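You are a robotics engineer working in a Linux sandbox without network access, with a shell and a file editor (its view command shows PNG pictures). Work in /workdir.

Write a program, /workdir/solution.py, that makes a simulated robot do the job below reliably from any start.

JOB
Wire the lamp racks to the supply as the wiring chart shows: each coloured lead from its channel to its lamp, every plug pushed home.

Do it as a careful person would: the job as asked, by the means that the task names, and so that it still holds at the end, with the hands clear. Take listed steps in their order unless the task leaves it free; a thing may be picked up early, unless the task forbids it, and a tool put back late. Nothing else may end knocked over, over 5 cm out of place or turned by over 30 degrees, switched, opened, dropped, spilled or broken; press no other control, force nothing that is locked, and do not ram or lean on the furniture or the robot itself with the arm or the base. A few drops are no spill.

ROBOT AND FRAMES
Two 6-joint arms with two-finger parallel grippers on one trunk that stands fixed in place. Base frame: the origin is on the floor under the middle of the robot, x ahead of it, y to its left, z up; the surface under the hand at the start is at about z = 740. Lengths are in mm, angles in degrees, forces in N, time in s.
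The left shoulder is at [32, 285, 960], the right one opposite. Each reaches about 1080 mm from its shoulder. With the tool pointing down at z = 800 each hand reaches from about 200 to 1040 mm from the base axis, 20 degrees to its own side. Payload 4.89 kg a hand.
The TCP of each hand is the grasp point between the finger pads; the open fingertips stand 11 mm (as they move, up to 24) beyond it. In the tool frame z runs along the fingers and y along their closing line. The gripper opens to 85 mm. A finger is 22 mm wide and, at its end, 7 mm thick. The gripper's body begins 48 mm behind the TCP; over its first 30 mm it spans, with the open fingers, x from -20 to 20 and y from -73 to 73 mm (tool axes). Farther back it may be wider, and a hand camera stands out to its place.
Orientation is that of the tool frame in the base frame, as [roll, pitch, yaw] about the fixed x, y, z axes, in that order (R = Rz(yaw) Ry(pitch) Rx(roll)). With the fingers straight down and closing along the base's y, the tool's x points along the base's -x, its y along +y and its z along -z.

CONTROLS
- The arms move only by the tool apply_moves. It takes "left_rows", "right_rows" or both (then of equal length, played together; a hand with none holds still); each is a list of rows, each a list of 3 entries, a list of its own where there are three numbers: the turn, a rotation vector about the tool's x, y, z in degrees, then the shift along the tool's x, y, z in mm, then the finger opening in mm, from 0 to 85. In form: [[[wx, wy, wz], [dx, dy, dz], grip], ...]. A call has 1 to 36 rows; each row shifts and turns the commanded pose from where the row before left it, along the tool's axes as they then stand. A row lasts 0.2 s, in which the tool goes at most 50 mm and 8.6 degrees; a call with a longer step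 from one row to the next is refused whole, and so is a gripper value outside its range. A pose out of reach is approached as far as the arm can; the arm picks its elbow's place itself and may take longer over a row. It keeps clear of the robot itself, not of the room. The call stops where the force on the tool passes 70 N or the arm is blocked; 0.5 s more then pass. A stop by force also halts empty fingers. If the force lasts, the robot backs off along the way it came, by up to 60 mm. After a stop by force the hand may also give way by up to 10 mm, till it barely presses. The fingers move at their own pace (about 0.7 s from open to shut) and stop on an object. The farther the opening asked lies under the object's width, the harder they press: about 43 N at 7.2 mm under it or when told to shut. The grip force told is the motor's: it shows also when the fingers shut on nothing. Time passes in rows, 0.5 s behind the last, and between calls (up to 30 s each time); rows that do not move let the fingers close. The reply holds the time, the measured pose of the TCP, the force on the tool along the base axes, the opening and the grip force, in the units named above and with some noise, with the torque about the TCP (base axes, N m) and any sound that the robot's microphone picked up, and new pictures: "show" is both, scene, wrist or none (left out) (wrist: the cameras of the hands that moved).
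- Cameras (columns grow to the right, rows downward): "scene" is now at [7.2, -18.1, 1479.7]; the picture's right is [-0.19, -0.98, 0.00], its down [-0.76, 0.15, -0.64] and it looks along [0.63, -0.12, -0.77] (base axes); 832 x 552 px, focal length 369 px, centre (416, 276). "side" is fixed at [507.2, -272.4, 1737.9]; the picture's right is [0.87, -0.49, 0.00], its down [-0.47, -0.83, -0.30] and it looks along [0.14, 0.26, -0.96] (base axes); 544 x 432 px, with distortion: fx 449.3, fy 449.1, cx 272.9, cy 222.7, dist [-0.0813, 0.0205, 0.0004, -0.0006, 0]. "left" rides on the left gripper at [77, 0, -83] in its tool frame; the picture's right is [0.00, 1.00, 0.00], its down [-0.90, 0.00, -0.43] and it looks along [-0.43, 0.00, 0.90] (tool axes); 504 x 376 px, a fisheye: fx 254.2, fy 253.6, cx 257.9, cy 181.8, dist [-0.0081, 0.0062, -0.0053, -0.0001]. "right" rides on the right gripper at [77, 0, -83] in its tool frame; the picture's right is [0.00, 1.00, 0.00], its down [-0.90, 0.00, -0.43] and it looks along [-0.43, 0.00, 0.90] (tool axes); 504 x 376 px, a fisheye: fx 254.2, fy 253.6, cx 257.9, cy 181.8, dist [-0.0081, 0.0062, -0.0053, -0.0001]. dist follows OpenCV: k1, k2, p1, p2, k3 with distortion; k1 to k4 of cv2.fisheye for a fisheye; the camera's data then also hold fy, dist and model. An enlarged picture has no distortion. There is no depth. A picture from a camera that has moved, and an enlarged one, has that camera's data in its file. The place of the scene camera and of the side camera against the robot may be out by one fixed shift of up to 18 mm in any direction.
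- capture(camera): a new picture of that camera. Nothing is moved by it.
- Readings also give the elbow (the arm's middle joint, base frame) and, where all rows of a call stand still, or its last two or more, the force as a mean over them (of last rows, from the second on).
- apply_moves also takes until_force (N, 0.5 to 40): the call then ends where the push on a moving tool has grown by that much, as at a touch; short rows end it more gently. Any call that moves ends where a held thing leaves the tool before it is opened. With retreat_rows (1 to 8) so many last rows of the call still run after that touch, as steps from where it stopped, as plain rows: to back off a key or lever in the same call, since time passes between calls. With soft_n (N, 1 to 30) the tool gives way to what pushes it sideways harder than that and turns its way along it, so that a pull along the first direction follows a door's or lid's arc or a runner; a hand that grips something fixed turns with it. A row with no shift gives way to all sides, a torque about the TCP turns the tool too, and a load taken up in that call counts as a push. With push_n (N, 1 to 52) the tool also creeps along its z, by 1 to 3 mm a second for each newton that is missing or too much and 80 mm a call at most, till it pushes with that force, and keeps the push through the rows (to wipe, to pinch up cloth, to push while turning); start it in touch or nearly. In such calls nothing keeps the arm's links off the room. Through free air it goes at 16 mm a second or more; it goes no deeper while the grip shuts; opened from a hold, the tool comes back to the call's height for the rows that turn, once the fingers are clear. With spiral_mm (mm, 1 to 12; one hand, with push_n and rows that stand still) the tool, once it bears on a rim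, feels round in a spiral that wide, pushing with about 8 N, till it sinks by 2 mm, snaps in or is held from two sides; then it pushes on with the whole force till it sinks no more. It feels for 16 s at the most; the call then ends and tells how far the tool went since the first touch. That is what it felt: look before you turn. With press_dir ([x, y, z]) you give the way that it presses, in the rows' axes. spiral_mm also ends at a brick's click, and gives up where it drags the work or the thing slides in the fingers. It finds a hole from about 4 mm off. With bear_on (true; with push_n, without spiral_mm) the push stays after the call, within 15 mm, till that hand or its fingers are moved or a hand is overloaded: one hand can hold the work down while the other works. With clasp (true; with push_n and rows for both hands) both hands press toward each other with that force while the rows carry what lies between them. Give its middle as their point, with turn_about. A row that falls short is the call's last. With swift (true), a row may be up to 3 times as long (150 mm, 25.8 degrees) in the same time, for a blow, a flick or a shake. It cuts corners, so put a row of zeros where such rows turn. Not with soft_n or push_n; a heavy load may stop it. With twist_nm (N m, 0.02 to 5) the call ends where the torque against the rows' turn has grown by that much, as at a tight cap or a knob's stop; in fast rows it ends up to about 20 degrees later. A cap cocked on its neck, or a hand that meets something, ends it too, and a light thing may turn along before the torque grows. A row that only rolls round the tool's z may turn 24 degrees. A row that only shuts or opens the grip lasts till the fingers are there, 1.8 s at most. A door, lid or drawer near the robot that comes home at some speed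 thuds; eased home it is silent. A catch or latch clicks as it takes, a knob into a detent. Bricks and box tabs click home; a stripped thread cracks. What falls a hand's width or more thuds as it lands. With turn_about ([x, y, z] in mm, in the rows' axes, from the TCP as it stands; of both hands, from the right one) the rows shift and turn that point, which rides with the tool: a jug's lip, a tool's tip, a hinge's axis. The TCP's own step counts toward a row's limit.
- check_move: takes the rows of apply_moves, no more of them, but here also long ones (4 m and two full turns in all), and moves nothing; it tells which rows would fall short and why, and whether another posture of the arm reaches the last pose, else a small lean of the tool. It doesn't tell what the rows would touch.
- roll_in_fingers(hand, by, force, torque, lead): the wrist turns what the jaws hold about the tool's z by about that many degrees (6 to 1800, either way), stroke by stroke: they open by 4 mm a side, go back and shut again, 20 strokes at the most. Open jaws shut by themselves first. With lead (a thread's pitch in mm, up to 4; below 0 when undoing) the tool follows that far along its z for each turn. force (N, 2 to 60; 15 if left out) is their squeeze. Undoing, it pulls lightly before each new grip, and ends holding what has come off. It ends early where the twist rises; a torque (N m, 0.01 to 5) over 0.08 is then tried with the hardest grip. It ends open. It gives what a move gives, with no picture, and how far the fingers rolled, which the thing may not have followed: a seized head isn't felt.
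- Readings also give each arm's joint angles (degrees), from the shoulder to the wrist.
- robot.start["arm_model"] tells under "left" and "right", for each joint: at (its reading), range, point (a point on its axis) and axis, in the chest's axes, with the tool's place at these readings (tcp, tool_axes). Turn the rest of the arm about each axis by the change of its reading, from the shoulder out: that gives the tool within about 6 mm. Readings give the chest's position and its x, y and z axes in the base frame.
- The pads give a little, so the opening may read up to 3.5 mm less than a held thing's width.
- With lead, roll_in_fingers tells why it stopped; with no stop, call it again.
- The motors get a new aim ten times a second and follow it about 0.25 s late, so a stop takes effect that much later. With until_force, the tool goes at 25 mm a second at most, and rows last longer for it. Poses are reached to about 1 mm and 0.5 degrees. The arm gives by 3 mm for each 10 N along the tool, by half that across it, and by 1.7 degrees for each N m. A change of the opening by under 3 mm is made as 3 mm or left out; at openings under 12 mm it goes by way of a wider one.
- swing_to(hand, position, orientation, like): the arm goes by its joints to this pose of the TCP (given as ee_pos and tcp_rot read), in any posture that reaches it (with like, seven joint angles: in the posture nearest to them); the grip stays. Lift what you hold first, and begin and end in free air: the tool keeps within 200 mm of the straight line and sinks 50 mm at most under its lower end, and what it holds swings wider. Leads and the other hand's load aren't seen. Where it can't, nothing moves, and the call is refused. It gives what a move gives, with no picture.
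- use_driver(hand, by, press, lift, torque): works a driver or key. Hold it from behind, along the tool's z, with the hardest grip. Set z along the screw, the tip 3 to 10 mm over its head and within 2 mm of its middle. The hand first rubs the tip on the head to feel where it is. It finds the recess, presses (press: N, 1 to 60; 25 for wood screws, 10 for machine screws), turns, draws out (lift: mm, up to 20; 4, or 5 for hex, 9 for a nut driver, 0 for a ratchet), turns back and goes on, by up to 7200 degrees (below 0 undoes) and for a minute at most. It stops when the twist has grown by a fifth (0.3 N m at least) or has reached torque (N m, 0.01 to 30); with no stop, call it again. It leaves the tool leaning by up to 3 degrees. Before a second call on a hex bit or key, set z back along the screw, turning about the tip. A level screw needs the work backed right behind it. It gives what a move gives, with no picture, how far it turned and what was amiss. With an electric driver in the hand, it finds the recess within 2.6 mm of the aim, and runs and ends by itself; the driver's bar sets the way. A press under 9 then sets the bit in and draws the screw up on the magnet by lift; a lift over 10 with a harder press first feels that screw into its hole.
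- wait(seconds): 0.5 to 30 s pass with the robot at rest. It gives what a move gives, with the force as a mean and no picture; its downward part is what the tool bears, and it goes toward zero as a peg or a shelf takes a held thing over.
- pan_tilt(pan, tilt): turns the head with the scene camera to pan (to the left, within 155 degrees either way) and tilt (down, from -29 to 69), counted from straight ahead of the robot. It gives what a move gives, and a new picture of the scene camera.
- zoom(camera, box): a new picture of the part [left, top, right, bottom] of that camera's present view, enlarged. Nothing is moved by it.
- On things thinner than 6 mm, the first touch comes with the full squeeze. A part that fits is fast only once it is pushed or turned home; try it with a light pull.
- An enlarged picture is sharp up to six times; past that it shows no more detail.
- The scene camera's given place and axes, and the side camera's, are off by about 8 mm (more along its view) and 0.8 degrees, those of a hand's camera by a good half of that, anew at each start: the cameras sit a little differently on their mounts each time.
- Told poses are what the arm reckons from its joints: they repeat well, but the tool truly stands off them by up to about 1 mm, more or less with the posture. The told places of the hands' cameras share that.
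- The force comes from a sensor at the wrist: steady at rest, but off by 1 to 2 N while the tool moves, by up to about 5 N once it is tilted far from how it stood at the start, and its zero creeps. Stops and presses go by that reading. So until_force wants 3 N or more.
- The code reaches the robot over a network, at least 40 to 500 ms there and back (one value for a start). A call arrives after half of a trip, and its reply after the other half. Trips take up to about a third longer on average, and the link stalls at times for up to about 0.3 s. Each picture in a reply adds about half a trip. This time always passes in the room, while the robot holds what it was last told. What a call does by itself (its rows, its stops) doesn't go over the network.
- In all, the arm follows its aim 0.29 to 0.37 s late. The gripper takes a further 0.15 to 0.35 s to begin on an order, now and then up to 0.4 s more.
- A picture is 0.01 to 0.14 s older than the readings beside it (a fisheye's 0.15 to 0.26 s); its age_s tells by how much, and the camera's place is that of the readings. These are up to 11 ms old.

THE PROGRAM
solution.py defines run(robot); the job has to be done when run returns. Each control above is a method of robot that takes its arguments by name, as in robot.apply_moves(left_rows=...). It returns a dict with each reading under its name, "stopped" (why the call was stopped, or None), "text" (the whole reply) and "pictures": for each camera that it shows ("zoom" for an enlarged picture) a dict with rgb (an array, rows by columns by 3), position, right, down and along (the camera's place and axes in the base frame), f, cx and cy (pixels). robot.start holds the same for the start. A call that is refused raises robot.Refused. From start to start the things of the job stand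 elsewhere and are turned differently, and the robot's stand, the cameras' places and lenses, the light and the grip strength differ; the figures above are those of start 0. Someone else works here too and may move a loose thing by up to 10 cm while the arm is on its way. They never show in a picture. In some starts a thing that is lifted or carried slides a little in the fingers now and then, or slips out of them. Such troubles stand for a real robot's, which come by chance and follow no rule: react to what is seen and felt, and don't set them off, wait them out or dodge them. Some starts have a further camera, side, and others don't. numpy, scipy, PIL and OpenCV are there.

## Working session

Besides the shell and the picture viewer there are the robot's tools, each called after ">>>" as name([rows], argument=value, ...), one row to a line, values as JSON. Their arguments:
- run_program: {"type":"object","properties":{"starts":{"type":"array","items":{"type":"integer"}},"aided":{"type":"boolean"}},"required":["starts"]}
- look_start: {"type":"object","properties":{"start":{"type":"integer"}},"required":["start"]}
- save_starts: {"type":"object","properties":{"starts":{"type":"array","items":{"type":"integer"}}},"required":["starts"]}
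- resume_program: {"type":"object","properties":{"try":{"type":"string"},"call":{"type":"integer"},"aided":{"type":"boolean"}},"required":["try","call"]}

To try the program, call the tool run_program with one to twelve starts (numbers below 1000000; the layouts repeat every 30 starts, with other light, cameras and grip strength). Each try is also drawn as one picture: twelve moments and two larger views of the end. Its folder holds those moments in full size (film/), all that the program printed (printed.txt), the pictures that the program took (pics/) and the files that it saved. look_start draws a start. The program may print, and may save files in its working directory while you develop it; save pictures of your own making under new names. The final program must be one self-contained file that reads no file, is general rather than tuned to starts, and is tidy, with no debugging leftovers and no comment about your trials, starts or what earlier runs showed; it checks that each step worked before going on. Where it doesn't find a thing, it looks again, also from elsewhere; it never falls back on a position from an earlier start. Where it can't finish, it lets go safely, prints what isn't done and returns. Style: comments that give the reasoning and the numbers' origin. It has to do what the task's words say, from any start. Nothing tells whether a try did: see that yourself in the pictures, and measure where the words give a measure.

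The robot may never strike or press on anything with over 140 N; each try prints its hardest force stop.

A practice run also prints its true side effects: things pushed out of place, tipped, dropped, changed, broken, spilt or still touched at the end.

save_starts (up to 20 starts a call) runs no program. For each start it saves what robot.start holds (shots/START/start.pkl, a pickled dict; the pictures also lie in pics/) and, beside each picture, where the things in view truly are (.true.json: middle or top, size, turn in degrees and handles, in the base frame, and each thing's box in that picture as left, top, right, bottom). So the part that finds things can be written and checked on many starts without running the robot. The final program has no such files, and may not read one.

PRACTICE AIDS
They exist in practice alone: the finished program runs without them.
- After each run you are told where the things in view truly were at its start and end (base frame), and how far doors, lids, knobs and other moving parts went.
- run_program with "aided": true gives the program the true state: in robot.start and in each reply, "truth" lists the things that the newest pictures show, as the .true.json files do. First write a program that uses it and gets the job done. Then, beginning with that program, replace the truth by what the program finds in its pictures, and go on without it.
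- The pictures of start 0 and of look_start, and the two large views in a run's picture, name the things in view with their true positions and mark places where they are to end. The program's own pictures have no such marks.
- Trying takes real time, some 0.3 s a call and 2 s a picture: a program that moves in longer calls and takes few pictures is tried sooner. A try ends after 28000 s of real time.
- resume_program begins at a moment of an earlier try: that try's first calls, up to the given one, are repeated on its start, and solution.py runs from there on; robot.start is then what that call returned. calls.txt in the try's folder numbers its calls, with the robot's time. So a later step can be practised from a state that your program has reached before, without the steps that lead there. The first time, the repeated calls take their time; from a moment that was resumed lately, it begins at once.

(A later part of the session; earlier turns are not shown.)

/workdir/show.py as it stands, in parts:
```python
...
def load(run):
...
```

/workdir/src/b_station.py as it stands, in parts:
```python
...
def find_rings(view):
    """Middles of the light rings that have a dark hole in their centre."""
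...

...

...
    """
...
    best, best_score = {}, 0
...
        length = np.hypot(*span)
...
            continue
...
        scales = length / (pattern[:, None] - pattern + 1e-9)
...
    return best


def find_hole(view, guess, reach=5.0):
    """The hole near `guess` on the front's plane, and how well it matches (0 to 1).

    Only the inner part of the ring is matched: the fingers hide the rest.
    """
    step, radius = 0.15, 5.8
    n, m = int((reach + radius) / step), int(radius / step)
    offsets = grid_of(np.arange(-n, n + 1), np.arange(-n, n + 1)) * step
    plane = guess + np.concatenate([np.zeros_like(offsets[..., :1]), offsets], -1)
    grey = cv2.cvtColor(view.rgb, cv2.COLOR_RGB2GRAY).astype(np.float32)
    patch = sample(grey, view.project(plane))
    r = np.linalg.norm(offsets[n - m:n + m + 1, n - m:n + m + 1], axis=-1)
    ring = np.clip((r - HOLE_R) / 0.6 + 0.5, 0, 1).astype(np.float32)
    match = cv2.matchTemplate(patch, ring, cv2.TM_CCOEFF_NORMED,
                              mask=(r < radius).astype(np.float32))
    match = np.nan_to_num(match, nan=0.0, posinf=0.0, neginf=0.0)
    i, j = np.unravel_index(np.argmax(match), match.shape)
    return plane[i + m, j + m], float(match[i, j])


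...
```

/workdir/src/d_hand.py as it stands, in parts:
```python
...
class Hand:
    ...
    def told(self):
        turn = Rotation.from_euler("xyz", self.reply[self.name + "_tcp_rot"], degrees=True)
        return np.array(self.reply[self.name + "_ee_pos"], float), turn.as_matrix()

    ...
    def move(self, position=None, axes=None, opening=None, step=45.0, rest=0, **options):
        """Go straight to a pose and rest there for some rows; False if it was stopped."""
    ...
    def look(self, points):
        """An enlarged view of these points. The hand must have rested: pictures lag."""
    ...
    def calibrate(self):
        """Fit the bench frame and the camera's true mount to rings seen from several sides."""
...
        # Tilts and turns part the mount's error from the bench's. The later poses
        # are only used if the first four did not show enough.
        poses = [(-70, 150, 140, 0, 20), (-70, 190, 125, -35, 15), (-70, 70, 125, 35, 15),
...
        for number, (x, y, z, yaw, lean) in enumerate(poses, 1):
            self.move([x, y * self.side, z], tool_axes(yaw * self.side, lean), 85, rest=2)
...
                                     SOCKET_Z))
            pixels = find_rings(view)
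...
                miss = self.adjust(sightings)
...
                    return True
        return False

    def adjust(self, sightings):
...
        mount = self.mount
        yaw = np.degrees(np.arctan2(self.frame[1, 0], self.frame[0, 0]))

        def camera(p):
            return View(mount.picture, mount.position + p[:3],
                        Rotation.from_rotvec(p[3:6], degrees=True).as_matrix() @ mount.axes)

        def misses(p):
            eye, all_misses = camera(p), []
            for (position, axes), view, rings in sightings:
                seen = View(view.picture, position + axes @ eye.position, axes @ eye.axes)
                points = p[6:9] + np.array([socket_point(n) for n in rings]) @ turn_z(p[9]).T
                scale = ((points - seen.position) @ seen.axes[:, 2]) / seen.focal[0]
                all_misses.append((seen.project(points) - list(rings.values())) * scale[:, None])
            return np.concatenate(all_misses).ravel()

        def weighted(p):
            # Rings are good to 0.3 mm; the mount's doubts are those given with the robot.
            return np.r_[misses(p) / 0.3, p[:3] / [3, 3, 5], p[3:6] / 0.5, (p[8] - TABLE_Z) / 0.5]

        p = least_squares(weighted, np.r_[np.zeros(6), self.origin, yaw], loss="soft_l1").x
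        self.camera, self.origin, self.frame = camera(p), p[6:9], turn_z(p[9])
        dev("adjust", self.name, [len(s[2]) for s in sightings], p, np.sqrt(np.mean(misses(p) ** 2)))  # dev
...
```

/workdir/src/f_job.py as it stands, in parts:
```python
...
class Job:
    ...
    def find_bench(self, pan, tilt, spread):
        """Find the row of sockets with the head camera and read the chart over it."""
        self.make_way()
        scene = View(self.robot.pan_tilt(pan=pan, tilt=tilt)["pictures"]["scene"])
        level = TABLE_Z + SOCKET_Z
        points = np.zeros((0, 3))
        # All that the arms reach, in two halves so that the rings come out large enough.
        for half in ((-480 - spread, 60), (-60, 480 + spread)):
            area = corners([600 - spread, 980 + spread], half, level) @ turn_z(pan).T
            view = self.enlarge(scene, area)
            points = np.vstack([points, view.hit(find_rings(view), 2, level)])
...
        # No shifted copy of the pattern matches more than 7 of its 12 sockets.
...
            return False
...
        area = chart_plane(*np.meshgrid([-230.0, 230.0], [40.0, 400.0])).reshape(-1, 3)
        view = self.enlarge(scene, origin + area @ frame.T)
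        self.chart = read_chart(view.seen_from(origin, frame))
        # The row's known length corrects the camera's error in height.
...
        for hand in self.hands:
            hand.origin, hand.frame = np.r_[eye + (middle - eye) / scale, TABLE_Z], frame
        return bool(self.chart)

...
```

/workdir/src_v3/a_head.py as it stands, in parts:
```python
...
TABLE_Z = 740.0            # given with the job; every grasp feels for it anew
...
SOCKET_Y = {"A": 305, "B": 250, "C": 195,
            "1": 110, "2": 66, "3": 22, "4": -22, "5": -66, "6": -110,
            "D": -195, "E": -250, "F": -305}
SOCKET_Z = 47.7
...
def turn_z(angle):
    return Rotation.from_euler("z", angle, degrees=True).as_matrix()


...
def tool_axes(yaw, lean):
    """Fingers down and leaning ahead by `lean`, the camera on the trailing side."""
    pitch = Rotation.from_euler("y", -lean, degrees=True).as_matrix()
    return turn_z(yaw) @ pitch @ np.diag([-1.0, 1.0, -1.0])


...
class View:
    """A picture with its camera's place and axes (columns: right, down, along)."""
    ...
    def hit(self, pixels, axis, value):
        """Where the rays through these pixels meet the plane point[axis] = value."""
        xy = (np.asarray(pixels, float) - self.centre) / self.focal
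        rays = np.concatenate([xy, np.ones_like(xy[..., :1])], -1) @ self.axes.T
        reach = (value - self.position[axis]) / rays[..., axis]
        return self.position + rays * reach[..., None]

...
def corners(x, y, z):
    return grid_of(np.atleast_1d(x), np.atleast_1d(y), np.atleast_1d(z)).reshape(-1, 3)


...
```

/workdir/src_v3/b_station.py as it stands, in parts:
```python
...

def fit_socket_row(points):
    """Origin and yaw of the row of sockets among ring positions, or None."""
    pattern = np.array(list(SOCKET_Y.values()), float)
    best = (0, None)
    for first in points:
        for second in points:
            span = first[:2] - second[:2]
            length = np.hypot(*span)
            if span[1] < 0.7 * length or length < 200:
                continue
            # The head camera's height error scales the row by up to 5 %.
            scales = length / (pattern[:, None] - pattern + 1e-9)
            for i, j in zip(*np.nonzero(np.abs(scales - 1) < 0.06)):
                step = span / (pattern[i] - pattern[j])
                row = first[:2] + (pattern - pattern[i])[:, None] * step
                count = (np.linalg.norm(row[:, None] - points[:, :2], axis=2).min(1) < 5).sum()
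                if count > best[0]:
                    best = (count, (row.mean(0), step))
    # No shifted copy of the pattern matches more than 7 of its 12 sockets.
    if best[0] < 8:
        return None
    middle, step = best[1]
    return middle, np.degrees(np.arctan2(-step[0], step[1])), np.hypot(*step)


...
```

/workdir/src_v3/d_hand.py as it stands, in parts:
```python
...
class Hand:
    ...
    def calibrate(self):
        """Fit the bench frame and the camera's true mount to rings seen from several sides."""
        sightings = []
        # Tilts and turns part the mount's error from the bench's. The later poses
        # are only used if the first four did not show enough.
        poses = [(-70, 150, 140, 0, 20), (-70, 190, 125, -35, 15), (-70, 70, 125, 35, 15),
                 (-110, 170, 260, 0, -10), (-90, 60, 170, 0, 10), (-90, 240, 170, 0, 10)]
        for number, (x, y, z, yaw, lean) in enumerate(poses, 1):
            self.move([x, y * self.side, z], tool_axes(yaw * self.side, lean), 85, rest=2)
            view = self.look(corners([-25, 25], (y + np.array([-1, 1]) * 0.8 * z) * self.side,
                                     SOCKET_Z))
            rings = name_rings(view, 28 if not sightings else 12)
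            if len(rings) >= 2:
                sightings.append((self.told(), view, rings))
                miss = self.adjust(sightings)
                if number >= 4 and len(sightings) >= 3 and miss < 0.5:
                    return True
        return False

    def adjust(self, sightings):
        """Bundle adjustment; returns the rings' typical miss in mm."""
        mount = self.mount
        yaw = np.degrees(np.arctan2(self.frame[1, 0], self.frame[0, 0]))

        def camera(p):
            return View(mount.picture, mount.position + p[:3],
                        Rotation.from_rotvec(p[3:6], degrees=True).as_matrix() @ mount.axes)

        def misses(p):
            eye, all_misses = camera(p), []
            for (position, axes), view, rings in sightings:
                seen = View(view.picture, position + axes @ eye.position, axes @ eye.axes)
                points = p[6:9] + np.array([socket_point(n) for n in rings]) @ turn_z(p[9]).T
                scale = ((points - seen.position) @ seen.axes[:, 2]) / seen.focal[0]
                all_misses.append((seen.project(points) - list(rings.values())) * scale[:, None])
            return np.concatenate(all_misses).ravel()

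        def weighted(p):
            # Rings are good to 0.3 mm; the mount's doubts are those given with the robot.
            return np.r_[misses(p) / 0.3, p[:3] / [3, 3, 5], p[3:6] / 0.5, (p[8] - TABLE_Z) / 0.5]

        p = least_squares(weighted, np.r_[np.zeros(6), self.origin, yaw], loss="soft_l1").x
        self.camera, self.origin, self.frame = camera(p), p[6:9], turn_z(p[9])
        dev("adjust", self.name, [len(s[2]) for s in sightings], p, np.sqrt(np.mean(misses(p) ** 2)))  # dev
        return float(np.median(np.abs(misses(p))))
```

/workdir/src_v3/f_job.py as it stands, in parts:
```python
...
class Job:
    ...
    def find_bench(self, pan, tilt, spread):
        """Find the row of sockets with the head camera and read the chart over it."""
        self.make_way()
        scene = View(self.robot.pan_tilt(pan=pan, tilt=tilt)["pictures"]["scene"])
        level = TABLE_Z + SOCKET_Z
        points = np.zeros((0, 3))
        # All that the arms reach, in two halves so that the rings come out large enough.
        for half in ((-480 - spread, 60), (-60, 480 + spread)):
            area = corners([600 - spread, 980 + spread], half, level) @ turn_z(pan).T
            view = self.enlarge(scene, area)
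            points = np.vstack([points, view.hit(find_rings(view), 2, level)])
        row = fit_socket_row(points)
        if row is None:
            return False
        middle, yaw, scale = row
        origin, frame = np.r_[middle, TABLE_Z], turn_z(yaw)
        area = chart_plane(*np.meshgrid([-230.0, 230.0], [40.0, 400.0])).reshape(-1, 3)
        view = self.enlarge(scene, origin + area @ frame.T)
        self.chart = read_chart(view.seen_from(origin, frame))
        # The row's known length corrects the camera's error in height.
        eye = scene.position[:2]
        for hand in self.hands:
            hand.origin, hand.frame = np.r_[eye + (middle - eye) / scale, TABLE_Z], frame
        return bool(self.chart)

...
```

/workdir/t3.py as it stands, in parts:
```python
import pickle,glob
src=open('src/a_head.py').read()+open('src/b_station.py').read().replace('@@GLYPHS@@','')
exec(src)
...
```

View /workdir/v/a.png

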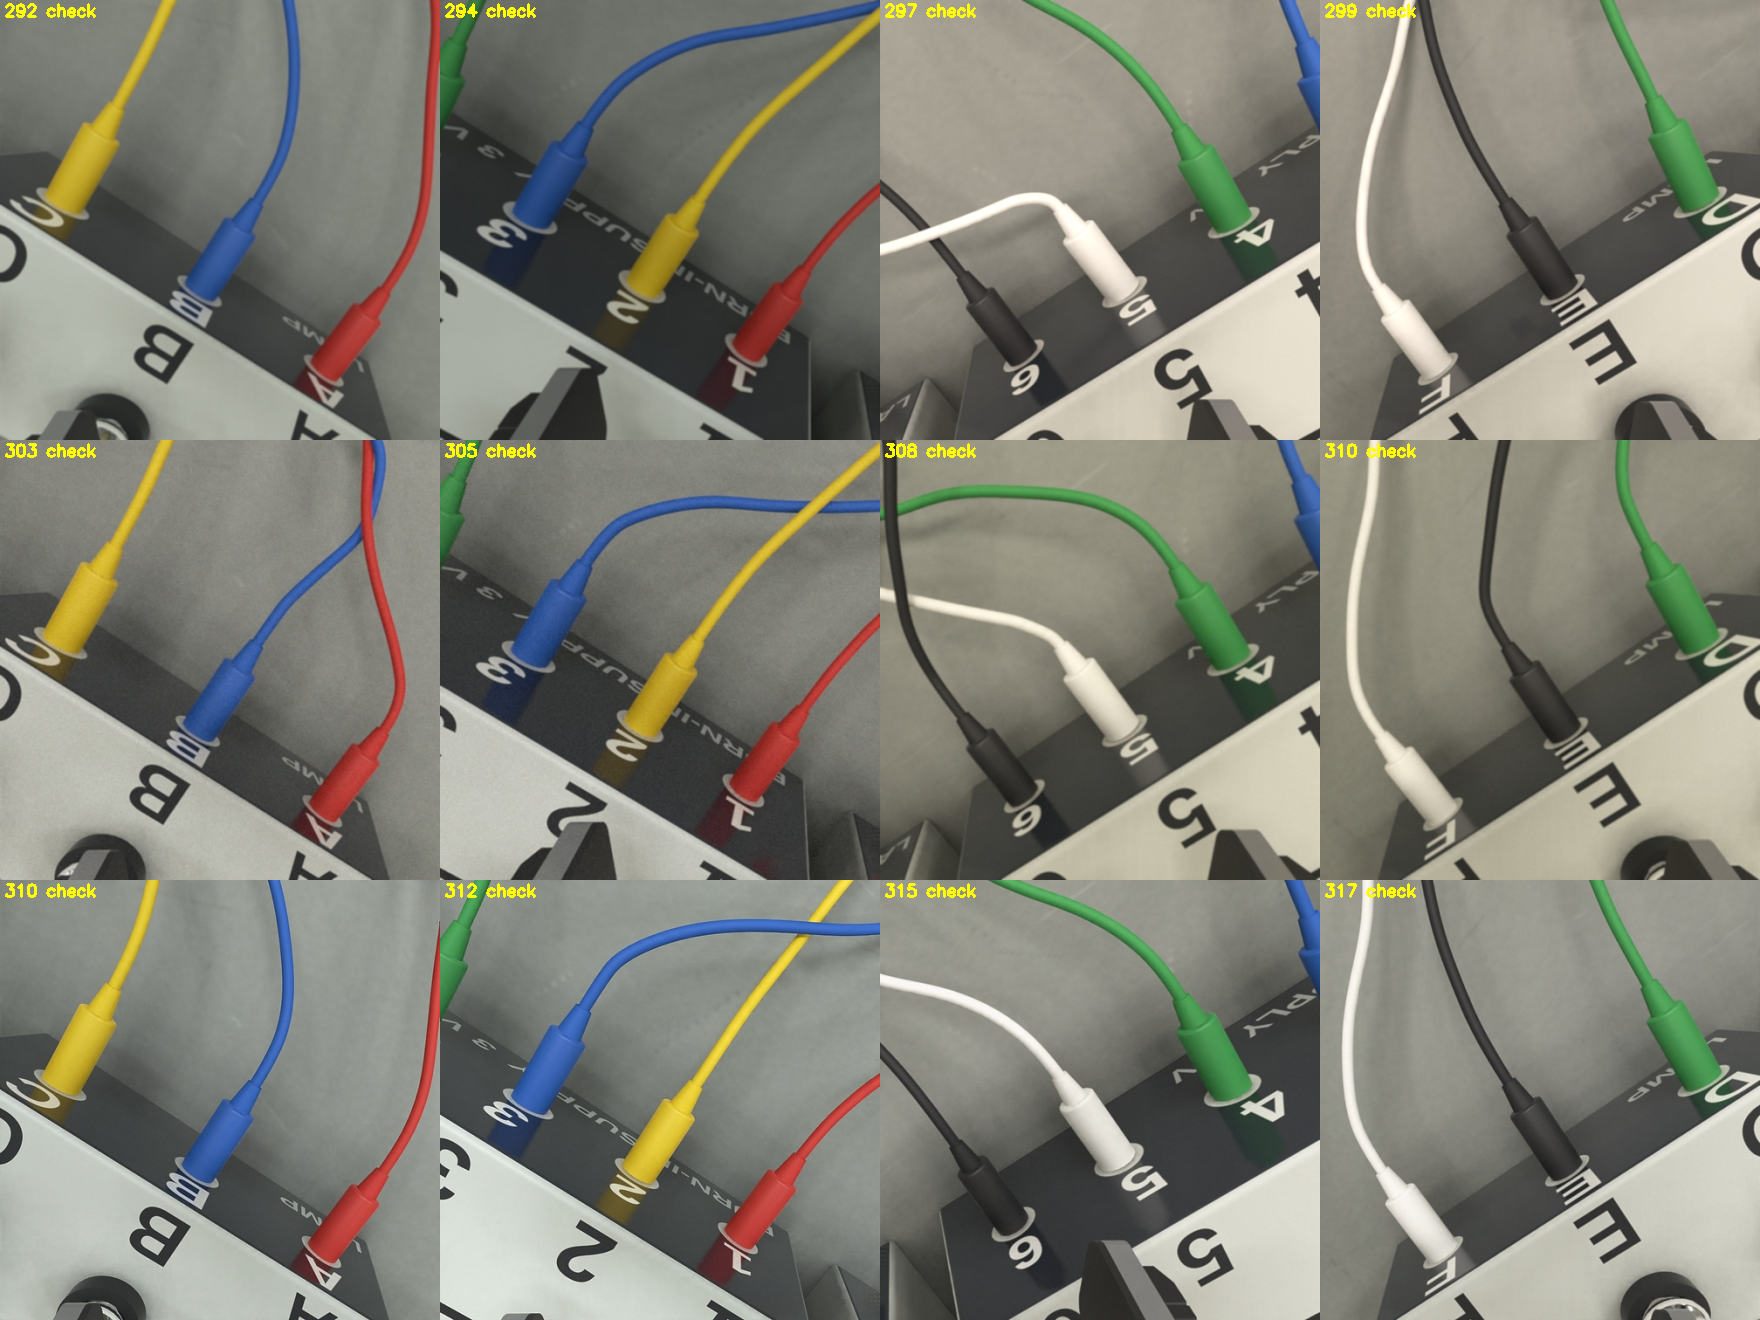

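```bash
cd /workdir && rm -rf src_v3 && cp -r src src_v3 && python3 - <<'E'
import re
s=open('src/b_station.py').read()
a=s.index('def fit_socket_row'); b=s.index('def find_hole')
s=s[:a]+'''def name_rings(points, tolerance, reach=np.inf):
    """{socket: index of its ring}, from the rings' spacing along the row.

    The fit that takes in most rings wins. Points in the bench frame may also
    give how far off the row can be, and then the nearest fit wins a tie.
    """
    names, pattern = list(SOCKET_Y), np.array(list(SOCKET_Y.values()), float)
    best, best_score = {}, 0
    for first, second in product(points[:, :2], repeat=2):
        span = first - second
        length = np.hypot(*span)
        if span[1] <= 0.7 * length:
            continue
        # A camera's error along its view scales the row by up to 6 %.
        scales = length / (pattern[:, None] - pattern + 1e-9)
        for i, j in zip(*np.nonzero(np.abs(scales - 1) < 0.08)):
            row = first + np.outer(pattern - pattern[i], span) / (pattern[i] - pattern[j])
            apart = np.linalg.norm(row[:, None] - points[:, :2], axis=2)
            pairs = {names[k]: ring for k, ring in zip(*np.nonzero(apart < tolerance))}
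            off = np.hypot(first[0], first[1] - pattern[i]) / reach
            if off < 1 and len(pairs) - off > best_score:
                best, best_score = pairs, len(pairs) - off
    return best


'''+s[b:]
open('src/b_station.py','w').write(s)

s=open('src/d_hand.py').read()
old=s[s.index('        sightings = []\n'):s.index('    def adjust')]
new='''        self.camera, sightings = self.mount, []
        # Tilts and turns part the mount's error from the bench's. The later poses
        # are only used if the first four did not show enough.
        poses = [(-70, 150, 140, 0, 20), (-70, 190, 125, -35, 15), (-70, 70, 125, 35, 15),
                 (-110, 170, 260, 0, -10), (-90, 60, 170, 0, 10), (-90, 240, 170, 0, 10),
                 (-80, 120, 150, -20, 15), (-80, 180, 150, 20, 15)]
        for number, (x, y, z, yaw, lean) in enumerate(poses, 1):
            self.move([x, y * self.side, z], tool_axes(yaw * self.side, lean), 85, rest=2)
            view = self.look(corners([-25, 25], y * self.side + np.array([-0.9, 0.9]) * z,
                                     SOCKET_Z))
            pixels = find_rings(view)
            # The head camera may be out by more than a socket's pitch. So the first
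            # sighting must span the gap between two boxes, which tells the sockets apart.
            rings = name_rings(view.hit(pixels, 2, SOCKET_Z), 1.5, 18 if sightings else 70)
            anchored = sightings or len(rings) > 2 and len({n.isdigit() for n in rings}) == 2
            if rings and anchored:
                sightings.append((self.told(), view, {n: pixels[i] for n, i in rings.items()}))
                miss = self.adjust(sightings)
                # Rightly named rings fit to 0.15 mm, misnamed ones to no better than 1.
                if number >= 4 and len(sightings) >= 3 and miss < 0.35:
                    return True
        return False

'''
s=s.replace(old,new)
s=s.replace('''"""Bundle adjustment; returns the rings' typical miss in mm."""''','''"""Bundle adjustment; returns the rings' root mean square miss in mm."""''')
s=s.replace('return float(np.median(np.abs(misses(p))))','return float(np.sqrt(np.mean(misses(p) ** 2)))')
open('src/d_hand.py','w').write(s)

s=open('src/f_job.py').read()
old=s[s.index('        row = fit_socket_row(points)'):s.index('        area = chart_plane')]
new='''        rings = name_rings(points, 4)
        # No shifted copy of the pattern matches more than 7 of its 12 sockets.
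        if len(rings) < 8:
            return False
        step, middle = np.polyfit([SOCKET_Y[n] for n in rings], points[list(rings.values()), :2], 1)
        origin, frame = np.r_[middle, TABLE_Z], turn_z(np.degrees(np.arctan2(-step[0], step[1])))
'''
s=s.replace(old,new)
s=s.replace('''        eye = scene.position[:2]
''','''        eye, scale = scene.position[:2], np.hypot(*step)
''')
open('src/f_job.py','w').write(s)
E
cat > t9.py <<'E'
import sys,time
from show import *
np.set_printoptions(precision=1,suppress=True,linewidth=200)
for run in sorted(glob.glob('runs/01[0189]_*')):
    if not os.path.exists(run+'/views.pkl'): continue
    F=sorted(glob.glob(run+'/pics/*_zoom.json'))[:2]; pts=[]
    for f in F:
        j=json.load(open(f)); j['rgb']=cv2.imread(f[:-4]+'png')[...,::-1]; v=View(j); pts.append(v.hit(find_rings(v),2,TABLE_Z+SOCKET_Z))
    pts=np.vstack(pts); t=time.time(); r=name_rings(pts,4); t=time.time()-t
    step,middle=np.polyfit([SOCKET_Y[n] for n in r], pts[list(r.values()), :2], 1)
    eye=v.position[:2]; V=load(run)
    print(run,len(r),'%.2fs'%t,eye+(middle-eye)/np.hypot(*step),'final',V[12]['origin'][:2])
    seen=set(); out=[]
    for d in V:
        if d.get('tag'): break
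        v=d['view']; p=v.hit(find_rings(v),2,SOCKET_Z); first=d['hand'] not in seen; seen.add(d['hand'])
        r=name_rings(p,1.5,70 if first else 18); o=''.join(r)+'/%d'%len(p)
        if first:
            # the same names whatever the head's error?
            base=np.mean([p[i,1]-SOCKET_Y[n] for n,i in r.items()])
            bad=[e for e in range(-55,56,5) if name_rings(p+[10,e-base,0],1.5,70)!=r]
            o=f'[{o} off {base:.0f} bad {bad}]'
        out.append(o)
    print('    ',*out)
E
python3 t9.py
```

```text
runs/010_start0 12 0.01s [764.6 -75.3] final [780.1 -70.9]
     [BC123/5 off 5 bad []] BC1/3 1234/4 BC14/4 [56DE/4 off 3 bad []] 6DE/3 3456/4 356DE/5
runs/011_start0 12 0.01s [764.6 -75.3] final [779.8 -70.8]
     [BC123/5 off 5 bad []] BC1/3 1234/4 C24/3 [56DE/4 off 3 bad []] 6DE/3 3456/4 356DE/5
runs/011_start15 12 0.01s [613.7 -86. ] final [631.  -70.4]
     [C123/4 off 20 bad [-55, -50, -45]] BC1/3 1234/4 /1 C12345/6 [56DE/4 off 16 bad []] 56DE/4 3456/4 56DE/4
runs/011_start4 12 0.01s [835.1  46.2] final [831.  30.]
     [BC12/4 off -16 bad []] BC1/3 1234/4 124/3 [456D/4 off -20 bad [45, 50, 55]] 6DE/3 3456/4 356DE/5
runs/018_start1 12 0.01s [815.8  78.3] final [830.7  80.4]
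     [BC123/5 off 4 bad []] BC1/3 1234/4 BC124/5 [56DE/4 off 5 bad []] 6DE/3 3456/4 356E/4
runs/018_start2 12 0.01s [895.5 -32.1] final [880.4 -20.2]
     [C12/3 off 14 bad [-55, -50, -45]] BC1/3 1234/4 BC124/5 [56DE/4 off 13 bad []] 6DE/3 3456/4 356DE/5
runs/018_start4 12 0.01s [835.1  46.2] final [830.3  29.9]
     [BC12/4 off -16 bad []] BC1/3 1234/4 124/3 [456D/4 off -20 bad [45, 50, 55]] 6DE/3 3456/4 356DE/5
runs/019_start10 12 0.01s [828.7  51.1] final [830.2  34.5]
     [C123/4 off 30 bad [-55, -50]] B12/4 1234/5 124/6 12345/6 [56DE/4 off 26 bad []] /3 345/4 /0 2345/6
runs/019_start13 12 0.01s [886.  -21.3] final [880.2 -19.2]
     [BC12/4 off -3 bad []] BC1/4 1234/4 /1 C12345/6 [56DE/4 off -2 bad []] 6DE/3 3456/4 /1 23456D/6
runs/019_start16 12 0.01s [875.4  65.1] final [880.9  79.6]
     [BC123/5 off 15 bad []] BC1/3 1234/4 BC124/5 [56DE/4 off 12 bad []] 6DE/3 3456/4 356DE/5
runs/019_start17 12 0.01s [861.7 -23.4] final [880.2 -20.4]
     [BC123/5 off 5 bad []] BC1/3 1234/4 14/2 [56DE/4 off 3 bad []] 6DE/3 3456/4 /1 23456D/6
runs/019_start26 12 0.01s [861.7 -19.6] final [880.2 -20. ]
     [BC12/4 off 6 bad []] BC1/3 1234/4 C24/3 [56DE/4 off 3 bad []] 6DE/3 3456/4 356DE/5
runs/019_start28 12 0.01s [881.2  23.6] final [881.2  29.1]
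     [BC123/5 off 9 bad []] BC1/3 1234/4 C124/4 [56DE/4 off 14 bad []] 6DE/3 3456/4 56DE/4
```

```bash
cd /workdir && python3 build.py
```

```text
1414 lines
```

>>> run_program(starts=[10,5,6,9,11,12,14,18,21,23,25,27])

```text
start 10: the program ran to its end; ended at 825 s after 336 calls; force stops 0; side effects: none; picture: runs/020_start10/film.png
truly, at the start (base frame, mm): red lead middle [616.0, 324.0, 744.0]; red plug middle [729.0, 297.0, 747.0], turned -117.0 degrees; red plug middle [703.0, 248.0, 746.0], turned -114.0 degrees; yellow lead middle [650.0, 358.0, 743.0]; yellow plug middle [737.0, 433.0, 746.0], turned -69.0 degrees; yellow plug middle [763.0, 383.0, 746.0], turned -62.0 degrees; blue lead middle [645.0, 134.0, 743.0]; blue plug middle [757.0, 161.0, 746.0], turned -91.0 degrees; blue plug middle [756.0, 104.0, 746.0], turned -91.0 degrees; green lead middle [639.0, -150.0, 743.0]; green plug middle [733.0, -83.0, 746.0], turned -69.0 degrees; green plug middle [753.0, -136.0, 746.0], turned -69.0 degrees; white lead middle [606.0, 24.0, 743.0]; white plug middle [722.0, 23.0, 746.0], turned -105.0 degrees; white plug middle [708.0, -31.0, 746.0], turned -105.0 degrees; black lead middle [575.0, -261.0, 743.0]
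truly, at the end (base frame, mm): red lead middle [730.0, 290.0, 776.0]; red plug middle [816.0, 385.0, 788.0], turned 90.0 degrees; red plug middle [816.0, 190.0, 788.0], turned 89.0 degrees; yellow lead middle [709.0, 212.0, 767.0]; yellow plug middle [816.0, 275.0, 788.0], turned -90.0 degrees; yellow plug middle [816.0, 146.0, 788.0], turned -91.0 degrees; blue lead middle [726.0, 216.0, 769.0]; blue plug middle [815.0, 103.0, 788.0], turned 89.0 degrees; blue plug middle [815.0, 329.0, 788.0], turned -87.0 degrees; green lead middle [714.0, -30.0, 765.0]; green plug middle [816.0, 58.0, 788.0], turned -90.0 degrees; green plug middle [816.0, -115.0, 788.0], turned -90.0 degrees; white lead middle [724.0, -103.0, 769.0]; white plug middle [816.0, 14.0, 788.0], turned -90.0 degrees; white plug middle [816.0, -225.0, 788.0], turned -90.0 degrees; black lead middle [710.0, -99.0, 766.0]
All twelve plugs are home.

start 5: the program ran to its end; ended at 818 s after 311 calls; force stops 0; side effects: none; picture: runs/020_start5/film.png
truly, at the start (base frame, mm): red lead middle [621.0, 158.0, 743.0]; red plug middle [729.0, 200.0, 746.0], turned -83.0 degrees; red plug middle [736.0, 144.0, 746.0], turned -83.0 degrees; yellow lead middle [649.0, 261.0, 743.0]; yellow plug middle [757.0, 301.0, 746.0], turned -84.0 degrees; yellow plug middle [763.0, 245.0, 746.0], turned -84.0 degrees; blue lead middle [628.0, 51.0, 743.0]; blue plug middle [743.0, 58.0, 746.0], turned -100.0 degrees; blue plug middle [733.0, 3.0, 746.0], turned -100.0 degrees; green lead middle [564.0, -176.0, 743.0]; green plug middle [670.0, -130.0, 747.0], turned -81.0 degrees; green plug middle [679.0, -186.0, 746.0], turned -81.0 degrees; white lead middle [714.0, -145.0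, 743.0]; white plug middle [783.0, -180.0, 746.0], turned -91.0 degrees; white plug middle [782.0, -236.0, 746.0], turned -91.0 degrees; black lead middle [566.0, -304.0, 743.0]
truly, at the end (base frame, mm): red lead middle [717.0, 189.0, 764.0]; red plug middle [816.0, 285.0, 788.0], turned -90.0 degrees; red plug middle [816.0, 90.0, 788.0], turned -90.0 degrees; yellow lead middle [709.0, 110.0, 765.0]; yellow plug middle [816.0, 175.0, 788.0], turned -90.0 degrees; yellow plug middle [816.0, 46.0, 788.0], turned -90.0 degrees; blue lead middle [721.0, 114.0, 769.0]; blue plug middle [816.0, 230.0, 788.0], turned -90.0 degrees; blue plug middle [816.0, 1.0, 788.0], turned -88.0 degrees; green lead middle [714.0, -126.0, 765.0]; green plug middle [816.0, -42.0, 788.0], turned -90.0 degrees; green plug middle [816.0, -215.0, 788.0], turned -90.0 degrees; white lead middle [729.0, -194.0, 766.0]; white plug middle [815.0, -87.0, 788.0], turned -87.0 degrees; white plug middle [816.0, -324.0, 788.0], turned -93.0 degrees; black lead middle [734.0, -213.0, 827.0]
All twelve plugs are home.

start 6: the program ran to its end; ended at 816 s after 346 calls; force stops 0; side effects: none; picture: runs/020_start6/film.png
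truly, at the start (base frame, mm): red lead middle [667.0, 58.0, 743.0]; red plug middle [768.0, 115.0, 746.0], turned -75.0 degrees; red plug middle [783.0, 61.0, 746.0], turned -75.0 degrees; yellow lead middle [682.0, 255.0, 743.0]; yellow plug middle [798.0, 247.0, 746.0], turned -108.0 degrees; yellow plug middle [780.0, 194.0, 746.0], turned -108.0 degrees; blue lead middle [694.0, -71.0, 743.0]; blue plug middle [772.0, 9.0, 746.0], turned -53.0 degrees; blue plug middle [805.0, -36.0, 746.0], turned -53.0 degrees; green lead middle [594.0, -167.0, 743.0]; green plug middle [701.0, -124.0, 746.0], turned -82.0 degrees; green plug middle [709.0, -179.0, 746.0], turned -82.0 degrees; white lead middle [694.0, -234.0, 743.0]; white plug middle [778.0, -154.0, 746.0], turned -60.0 degrees; white plug middle [805.0, -203.0, 746.0], turned -61.0 degrees; black lead middle [593.0, -380.0, 743.0]
truly, at the end (base frame, mm): red lead middle [767.0, 138.0, 764.0]; red plug middle [866.0, 235.0, 788.0], turned -90.0 degrees; red plug middle [866.0, 40.0, 788.0], turned -90.0 degrees; yellow lead middle [763.0, 71.0, 764.0]; yellow plug middle [866.0, 125.0, 788.0], turned -90.0 degrees; yellow plug middle [865.0, -3.0, 788.0], turned -93.0 degrees; blue lead middle [773.0, 70.0, 765.0]; blue plug middle [866.0, 180.0, 787.0], turned -89.0 degrees; blue plug middle [866.0, -48.0, 788.0], turned -90.0 degrees; green lead middle [764.0, -179.0, 766.0]; green plug middle [866.0, -92.0, 788.0], turned -90.0 degrees; green plug middle [866.0, -265.0, 788.0], turned -90.0 degrees; white lead middle [775.0, -256.0, 766.0]; white plug middle [866.0, -136.0, 788.0], turned -90.0 degrees; white plug middle [866.0, -375.0, 788.0], turned -90.0 degrees; black lead middle [760.0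, -249.0, 766.0]
All twelve plugs are home.

start 9: the program ran to its end; ended at 921 s after 414 calls; force stops 0; side effects: none; picture: runs/020_start9/film.png
truly, at the start (base frame, mm): red lead middle [512.0, 120.0, 743.0]; red plug middle [590.0, 205.0, 746.0], turned -57.0 degrees; red plug middle [621.0, 158.0, 746.0], turned -57.0 degrees; yellow lead middle [455.0, 273.0, 743.0]; yellow plug middle [563.0, 315.0, 746.0], turned -83.0 degrees; yellow plug middle [570.0, 259.0, 746.0], turned -83.0 degrees; blue lead middle [585.0, -8.0, 743.0]; blue plug middle [688.0, 43.0, 746.0], turned -78.0 degrees; blue plug middle [700.0, -12.0, 746.0], turned -78.0 degrees; green lead middle [466.0, -83.0, 743.0]; green plug middle [581.0, -99.0, 746.0], turned -112.0 degrees; green plug middle [559.0, -151.0, 746.0], turned -112.0 degrees; white lead middle [571.0, -191.0, 746.0]; white plug middle [653.0, -115.0, 746.0], turned -58.0 degrees; white plug middle [683.0, -163.0, 746.0], turned -58.0 degrees; black lead middle [447.0, -176.0, 743.0]
truly, at the end (base frame, mm): red lead middle [655.0, 206.0, 778.0]; red plug middle [716.0, 140.0, 788.0], turned -90.0 degrees; red plug middle [715.0, 334.0, 788.0], turned -88.0 degrees; yellow lead middle [609.0, 160.0, 767.0]; yellow plug middle [716.0, 225.0, 788.0], turned -90.0 degrees; yellow plug middle [716.0, 96.0, 788.0], turned -90.0 degrees; blue lead middle [631.0, 151.0, 766.0]; blue plug middle [716.0, 280.0, 788.0], turned -89.0 degrees; blue plug middle [716.0, 52.0, 788.0], turned -90.0 degrees; green lead middle [613.0, -78.0, 765.0]; green plug middle [716.0, 8.0, 788.0], turned -90.0 degrees; green plug middle [716.0, -165.0, 788.0], turned -90.0 degrees; white lead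 middle [624.0, -153.0, 766.0]; white plug middle [716.0, -37.0, 787.0], turned -88.0 degrees; white plug middle [716.0, -275.0, 788.0], turned -91.0 degrees; black lead middle [610.0, -149.0, 766.0]
All twelve plugs are home.

start 11: the program ran to its end; ended at 819 s after 316 calls; force stops 0; side effects: none; picture: runs/020_start11/film.png
truly, at the start (base frame, mm): red lead middle [658.0, 217.0, 743.0]; red plug middle [774.0, 211.0, 746.0], turned -107.0 degrees; red plug middle [757.0, 157.0, 746.0], turned -107.0 degrees; yellow lead middle [577.0, 345.0, 743.0]; yellow plug middle [691.0, 328.0, 746.0], turned -112.0 degrees; yellow plug middle [670.0, 276.0, 746.0], turned -112.0 degrees; blue lead middle [583.0, 48.0, 743.0]; blue plug middle [681.0, 110.0, 746.0], turned -72.0 degrees; blue plug middle [698.0, 57.0, 746.0], turned -72.0 degrees; green lead middle [537.0, -80.0, 743.0]; green plug middle [639.0, -25.0, 746.0], turned -76.0 degrees; green plug middle [653.0, -79.0, 746.0], turned -76.0 degrees; white lead middle [663.0, -133.0, 743.0]; white plug middle [751.0, -59.0, 746.0], turned -64.0 degrees; white plug middle [776.0, -110.0, 746.0], turned -64.0 degrees; black lead middle [659.0, -324.0, 743.0]
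truly, at the end (base frame, mm): red lead middle [716.0, 238.0, 766.0]; red plug middle [816.0, 335.0, 788.0], turned -90.0 degrees; red plug middle [816.0, 140.0, 788.0], turned -90.0 degrees; yellow lead middle [764.0, 134.0, 770.0]; yellow plug middle [816.0, 225.0, 788.0], turned -90.0 degrees; yellow plug middle [816.0, 96.0, 788.0], turned -90.0 degrees; blue lead middle [722.0, 166.0, 768.0]; blue plug middle [816.0, 280.0, 788.0], turned -90.0 degrees; blue plug middle [816.0, 52.0, 788.0], turned -90.0 degrees; green lead middle [713.0, -80.0, 766.0]; green plug middle [816.0, 8.0, 788.0], turned -90.0 degrees; green plug middle [816.0, -165.0, 788.0], turned -90.0 degrees; white lead middle [786.0, -138.0, 824.0]; white plug middle [815.0, -36.0, 788.0], turned -90.0 degrees; white plug middle [815.0, -275.0, 788.0], turned -91.0 degrees; black lead middle [710.0, -149.0, 765.0]
All twelve plugs are home.

start 12: the program ran to its end; ended at 861 s after 368 calls; force stops 0; side effects: none; picture: runs/020_start12/film.png
truly, at the start (base frame, mm): red lead middle [587.0, 174.0, 744.0]; red plug middle [702.0, 187.0, 746.0], turned -98.0 degrees; red plug middle [695.0, 132.0, 746.0], turned -98.0 degrees; yellow lead middle [545.0, 300.0, 743.0]; yellow plug middle [655.0, 263.0, 746.0], turned -123.0 degrees; yellow plug middle [625.0, 216.0, 746.0], turned -123.0 degrees; blue lead middle [665.0, 141.0, 743.0]; blue plug middle [778.0, 165.0, 746.0], turned -92.0 degrees; blue plug middle [776.0, 109.0, 746.0], turned -92.0 degrees; green lead middle [607.0, -143.0, 743.0]; green plug middle [720.0, -167.0, 746.0], turned -114.0 degrees; green plug middle [696.0, -217.0, 746.0], turned -119.0 degrees; white lead middle [580.0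, -48.0, 743.0]; white plug middle [699.0, -36.0, 746.0], turned -91.0 degrees; white plug middle [681.0, -88.0, 746.0], turned -98.0 degrees; black lead middle [657.0, -280.0, 743.0]
truly, at the end (base frame, mm): red lead middle [716.0, 188.0, 766.0]; red plug middle [816.0, 285.0, 788.0], turned -90.0 degrees; red plug middle [816.0, 90.0, 788.0], turned -90.0 degrees; yellow lead middle [709.0, 108.0, 765.0]; yellow plug middle [816.0, 175.0, 788.0], turned -90.0 degrees; yellow plug middle [816.0, 45.0, 788.0], turned -88.0 degrees; blue lead middle [723.0, 115.0, 765.0]; blue plug middle [816.0, 230.0, 788.0], turned -90.0 degrees; blue plug middle [816.0, 2.0, 788.0], turned -91.0 degrees; green lead middle [715.0, -140.0, 767.0]; green plug middle [816.0, -42.0, 788.0], turned -90.0 degrees; green plug middle [816.0, -215.0, 788.0], turned -90.0 degrees; white lead middle [731.0, -184.0, 773.0]; white plug middle [815.0, -86.0, 787.0], turned -90.0 degrees; white plug middle [816.0, -325.0, 788.0], turned -90.0 degrees; black lead middle [720.0, -170.0, 766.0]
All twelve plugs are home.

start 14: the program ran to its end; ended at 959 s after 431 calls; force stops 0; side effects: none; picture: runs/020_start14/film.png
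truly, at the start (base frame, mm): red lead middle [655.0, 217.0, 743.0]; red plug middle [771.0, 216.0, 746.0], turned -105.0 degrees; red plug middle [756.0, 162.0, 746.0], turned -105.0 degrees; yellow lead middle [660.0, 329.0, 743.0]; yellow plug middle [769.0, 367.0, 746.0], turned -84.0 degrees; yellow plug middle [774.0, 312.0, 746.0], turned -84.0 degrees; blue lead middle [601.0, 69.0, 743.0]; blue plug middle [706.0, 118.0, 746.0], turned -79.0 degrees; blue plug middle [716.0, 63.0, 746.0], turned -79.0 degrees; green lead middle [648.0, -114.0, 743.0]; green plug middle [761.0, -92.0, 746.0], turned -93.0 degrees; green plug middle [758.0, -148.0, 746.0], turned -93.0 degrees; white lead middle [641.0, -34.0, 743.0]; white plug middle [748.0, 9.0, 746.0], turned -82.0 degrees; white plug middle [756.0, -47.0, 746.0], turned -82.0 degrees; black lead middle [569.0, -177.0, 743.0]
truly, at the end (base frame, mm): red lead middle [717.0, 237.0, 765.0]; red plug middle [816.0, 335.0, 788.0], turned -90.0 degrees; red plug middle [816.0, 140.0, 788.0], turned -90.0 degrees; yellow lead middle [709.0, 160.0, 766.0]; yellow plug middle [816.0, 225.0, 788.0], turned -90.0 degrees; yellow plug middle [816.0, 96.0, 788.0], turned -90.0 degrees; blue lead middle [722.0, 162.0, 780.0]; blue plug middle [816.0, 52.0, 788.0], turned 89.0 degrees; blue plug middle [816.0, 280.0, 788.0], turned -89.0 degrees; green lead middle [714.0, -79.0, 766.0]; green plug middle [816.0, 8.0, 788.0], turned -90.0 degrees; green plug middle [816.0, -165.0, 788.0], turned -90.0 degrees; white lead middle [723.0, -154.0, 771.0]; white plug middle [816.0, -36.0, 788.0], turned -90.0 degrees; white plug middle [816.0, -275.0, 788.0], turned -90.0 degrees; black lead middle [710.0, -149.0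, 765.0]
All twelve plugs are home.

start 18: the program ran to its end; ended at 1159 s after 451 calls; force stops 0; side effects: none; picture: runs/020_start18/film.png
truly, at the start (base frame, mm): red lead middle [597.0, 87.0, 743.0]; red plug middle [697.0, 146.0, 747.0], turned -74.0 degrees; red plug middle [712.0, 92.0, 746.0], turned -74.0 degrees; yellow lead middle [685.0, 137.0, 743.0]; yellow plug middle [794.0, 177.0, 746.0], turned -84.0 degrees; yellow plug middle [800.0, 122.0, 746.0], turned -84.0 degrees; blue lead middle [655.0, -30.0, 743.0]; blue plug middle [743.0, 45.0, 746.0], turned -63.0 degrees; blue plug middle [768.0, -5.0, 746.0], turned -63.0 degrees; green lead middle [639.0, -197.0, 743.0]; green plug middle [740.0, -141.0, 746.0], turned -75.0 degrees; green plug middle [755.0, -195.0, 746.0], turned -75.0 degrees; white lead middle [732.0, -92.0, 743.0]; white plug middle [845.0, -72.0, 746.0], turned -94.0 degrees; white plug middle [841.0, -128.0, 746.0], turned -94.0 degrees; black lead middle [686.0, -293.0, 743.0]
truly, at the end (base frame, mm): red lead middle [765.0, 189.0, 770.0]; red plug middle [866.0, 285.0, 788.0], turned -90.0 degrees; red plug middle [866.0, 90.0, 788.0], turned -90.0 degrees; yellow lead middle [759.0, 112.0, 764.0]; yellow plug middle [866.0, 175.0, 788.0], turned -90.0 degrees; yellow plug middle [866.0, 46.0, 788.0], turned -91.0 degrees; blue lead middle [770.0, 115.0, 770.0]; blue plug middle [866.0, 229.0, 788.0], turned -87.0 degrees; blue plug middle [866.0, 3.0, 788.0], turned -92.0 degrees; green lead middle [774.0, -136.0, 782.0]; green plug middle [866.0, -215.0, 788.0], turned -90.0 degrees; green plug middle [866.0, -42.0, 788.0], turned -89.0 degrees; white lead middle [791.0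, -177.0, 773.0]; white plug middle [865.0, -87.0, 788.0], turned -89.0 degrees; white plug middle [865.0, -324.0, 788.0], turned -93.0 degrees; black lead middle [769.0, -171.0, 775.0]
All twelve plugs are home.

start 21: the program ran to its end; ended at 28 s after 22 calls; force stops 0; side effects: none; picture: runs/020_start21/film.png
truly, at the start (base frame, mm): red lead middle [505.0, 97.0, 743.0]; red plug middle [619.0, 116.0, 746.0], turned -95.0 degrees; red plug middle [615.0, 60.0, 746.0], turned -95.0 degrees; yellow lead middle [622.0, 151.0, 743.0]; yellow plug middle [735.0, 147.0, 746.0], turned -101.0 degrees; yellow plug middle [725.0, 93.0, 746.0], turned -101.0 degrees; blue lead middle [584.0, -42.0, 743.0]; blue plug middle [695.0, -12.0, 746.0], turned -89.0 degrees; blue plug middle [697.0, -68.0, 746.0], turned -89.0 degrees; green lead middle [522.0, -288.0, 743.0]; green plug middle [604.0, -206.0, 746.0], turned -59.0 degrees; green plug middle [632.0, -254.0, 746.0], turned -59.0 degrees; white lead middle [604.0, -129.0, 743.0]; white plug middle [717.0, -104.0, 746.0], turned -92.0 degrees; white plug middle [715.0, -160.0, 746.0], turned -92.0 degrees; black lead middle [613.0, -333.0, 743.0]
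truly, at the end (base frame, mm): red lead middle [505.0, 97.0, 743.0]; red plug middle [619.0, 116.0, 746.0], turned -95.0 degrees; red plug middle [615.0, 60.0, 746.0], turned -95.0 degrees; yellow lead middle [622.0, 151.0, 743.0]; yellow plug middle [735.0, 147.0, 746.0], turned -101.0 degrees; yellow plug middle [725.0, 93.0, 746.0], turned -101.0 degrees; blue lead middle [584.0, -42.0, 743.0]; blue plug middle [695.0, -12.0, 746.0], turned -89.0 degrees; blue plug middle [697.0, -68.0, 746.0], turned -89.0 degrees; green lead middle [522.0, -288.0, 743.0]; green plug middle [604.0, -206.0, 746.0], turned -59.0 degrees; green plug middle [632.0, -254.0, 746.0], turned -59.0 degrees; white lead middle [604.0, -129.0, 743.0]; white plug middle [717.0, -104.0, 746.0], turned -92.0 degrees; white plug middle [715.0, -160.0, 746.0], turned -92.0 degrees; black lead middle [613.0, -333.0, 743.0]
Not done: the sockets or the wiring chart could not be made out

start 23: the program ran to its end; ended at 934 s after 354 calls; force stops 0; side effects: none; picture: runs/020_start23/film.png
truly, at the start (base frame, mm): red lead middle [610.0, 169.0, 743.0]; red plug middle [721.0, 137.0, 746.0], turned -120.0 degrees; red plug middle [693.0, 89.0, 746.0], turned -120.0 degrees; yellow lead middle [646.0, 264.0, 743.0]; yellow plug middle [760.0, 286.0, 746.0], turned -93.0 degrees; yellow plug middle [756.0, 230.0, 746.0], turned -93.0 degrees; blue lead middle [586.0, 35.0, 743.0]; blue plug middle [701.0, 30.0, 746.0], turned -106.0 degrees; blue plug middle [685.0, -24.0, 746.0], turned -106.0 degrees; green lead middle [617.0, -196.0, 743.0]; green plug middle [733.0, -202.0, 746.0], turned -107.0 degrees; green plug middle [716.0, -255.0, 746.0], turned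 -107.0 degrees; white lead middle [660.0, -52.0, 744.0]; white plug middle [760.0, -14.0, 746.0], turned -74.0 degrees; white plug middle [776.0, -68.0, 746.0], turned -74.0 degrees; black lead middle [665.0, -366.0, 743.0]
truly, at the end (base frame, mm): red lead middle [717.0, 139.0, 766.0]; red plug middle [816.0, 235.0, 788.0], turned -91.0 degrees; red plug middle [816.0, 40.0, 788.0], turned -90.0 degrees; yellow lead middle [709.0, 61.0, 765.0]; yellow plug middle [816.0, 125.0, 788.0], turned -90.0 degrees; yellow plug middle [816.0, -4.0, 788.0], turned -90.0 degrees; blue lead middle [724.0, 61.0, 780.0]; blue plug middle [816.0, -48.0, 788.0], turned 90.0 degrees; blue plug middle [816.0, 180.0, 788.0], turned -90.0 degrees; green lead middle [718.0, -197.0, 767.0]; green plug middle [815.0, -92.0, 789.0], turned -89.0 degrees; green plug middle [816.0, -265.0, 788.0], turned -90.0 degrees; white lead middle [733.0, -229.0, 774.0]; white plug middle [815.0, -137.0, 787.0], turned -89.0 degrees; white plug middle [815.0, -375.0, 788.0], turned -92.0 degrees; black lead middle [713.0, -232.0, 765.0]
All twelve plugs are home.

start 25: the program ran to its end; ended at 872 s after 368 calls; force stops 0; side effects: none; picture: runs/020_start25/film.png
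truly, at the start (base frame, mm): red lead middle [615.0, 162.0, 744.0]; red plug middle [730.0, 175.0, 746.0], turned -97.0 degrees; red plug middle [722.0, 121.0, 746.0], turned -98.0 degrees; yellow lead middle [566.0, 191.0, 743.0]; yellow plug middle [649.0, 273.0, 746.0], turned -59.0 degrees; yellow plug middle [676.0, 224.0, 747.0], turned -60.0 degrees; blue lead middle [627.0, -8.0, 743.0]; blue plug middle [710.0, 77.0, 746.0], turned -59.0 degrees; blue plug middle [735.0, 25.0, 746.0], turned -56.0 degrees; green lead middle [576.0, -181.0, 743.0]; green plug middle [692.0, -181.0, 746.0], turned -104.0 degrees; green plug middle [678.0, -235.0, 746.0], turned -104.0 degrees; white lead middle [601.0, -99.0, 743.0]; white plug middle [702.0, -59.0, 746.0], turned -82.0 degrees; white plug middle [720.0, -101.0, 746.0], turned -81.0 degrees; black lead middle [597.0, -322.0, 743.0]
truly, at the end (base frame, mm): red lead middle [719.0, 174.0, 764.0]; red plug middle [816.0, 284.0, 788.0], turned -89.0 degrees; red plug middle [816.0, 90.0, 788.0], turned -90.0 degrees; yellow lead middle [709.0, 111.0, 766.0]; yellow plug middle [816.0, 175.0, 788.0], turned -90.0 degrees; yellow plug middle [816.0, 46.0, 788.0], turned -90.0 degrees; blue lead middle [731.0, 141.0, 769.0]; blue plug middle [815.0, 230.0, 787.0], turned -90.0 degrees; blue plug middle [815.0, 2.0, 788.0], turned -91.0 degrees; green lead middle [715.0, -137.0, 767.0]; green plug middle [816.0, -42.0, 788.0], turned -89.0 degrees; green plug middle [816.0, -215.0, 788.0], turned -90.0 degrees; white lead middle [732.0, -181.0, 770.0]; white plug middle [815.0, -86.0, 787.0], turned -91.0 degrees; white plug middle [815.0, -324.0, 788.0], turned -93.0 degrees; black lead middle [724.0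, -161.0, 770.0]
All twelve plugs are home.

start 27: the program ran to its end; ended at 796 s after 322 calls; force stops 0; side effects: none; picture: runs/020_start27/film.png
truly, at the start (base frame, mm): red lead middle [661.0, 138.0, 743.0]; red plug middle [775.0, 160.0, 746.0], turned -93.0 degrees; red plug middle [772.0, 104.0, 746.0], turned -93.0 degrees; yellow lead middle [665.0, 274.0, 743.0]; yellow plug middle [779.0, 258.0, 746.0], turned -112.0 degrees; yellow plug middle [759.0, 206.0, 746.0], turned -112.0 degrees; blue lead middle [566.0, 2.0, 744.0]; blue plug middle [678.0, 43.0, 746.0], turned -84.0 degrees; blue plug middle [677.0, -22.0, 746.0], turned -85.0 degrees; green lead middle [608.0, -254.0, 743.0]; green plug middle [692.0, -174.0, 746.0], turned -61.0 degrees; green plug middle [719.0, -223.0, 746.0], turned -61.0 degrees; white lead middle [641.0, -25.0, 743.0]; white plug middle [751.0, 12.0, 746.0], turned -85.0 degrees; white plug middle [755.0, -44.0, 746.0], turned -86.0 degrees; black lead middle [670.0, -345.0, 743.0]
truly, at the end (base frame, mm): red lead middle [720.0, 172.0, 769.0]; red plug middle [816.0, 285.0, 788.0], turned -90.0 degrees; red plug middle [816.0, 90.0, 788.0], turned -90.0 degrees; yellow lead middle [709.0, 113.0, 764.0]; yellow plug middle [816.0, 174.0, 787.0], turned -89.0 degrees; yellow plug middle [816.0, 46.0, 788.0], turned -90.0 degrees; blue lead middle [722.0, 128.0, 772.0]; blue plug middle [816.0, 230.0, 788.0], turned -90.0 degrees; blue plug middle [816.0, 2.0, 788.0], turned -91.0 degrees; green lead middle [714.0, -130.0, 765.0]; green plug middle [816.0, -42.0, 788.0], turned -90.0 degrees; green plug middle [816.0, -215.0, 788.0], turned -90.0 degrees; white lead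 middle [722.0, -201.0, 772.0]; white plug middle [816.0, -86.0, 788.0], turned -90.0 degrees; white plug middle [816.0, -325.0, 788.0], turned -91.0 degrees; black lead middle [710.0, -199.0, 765.0]
All twelve plugs are home.
```

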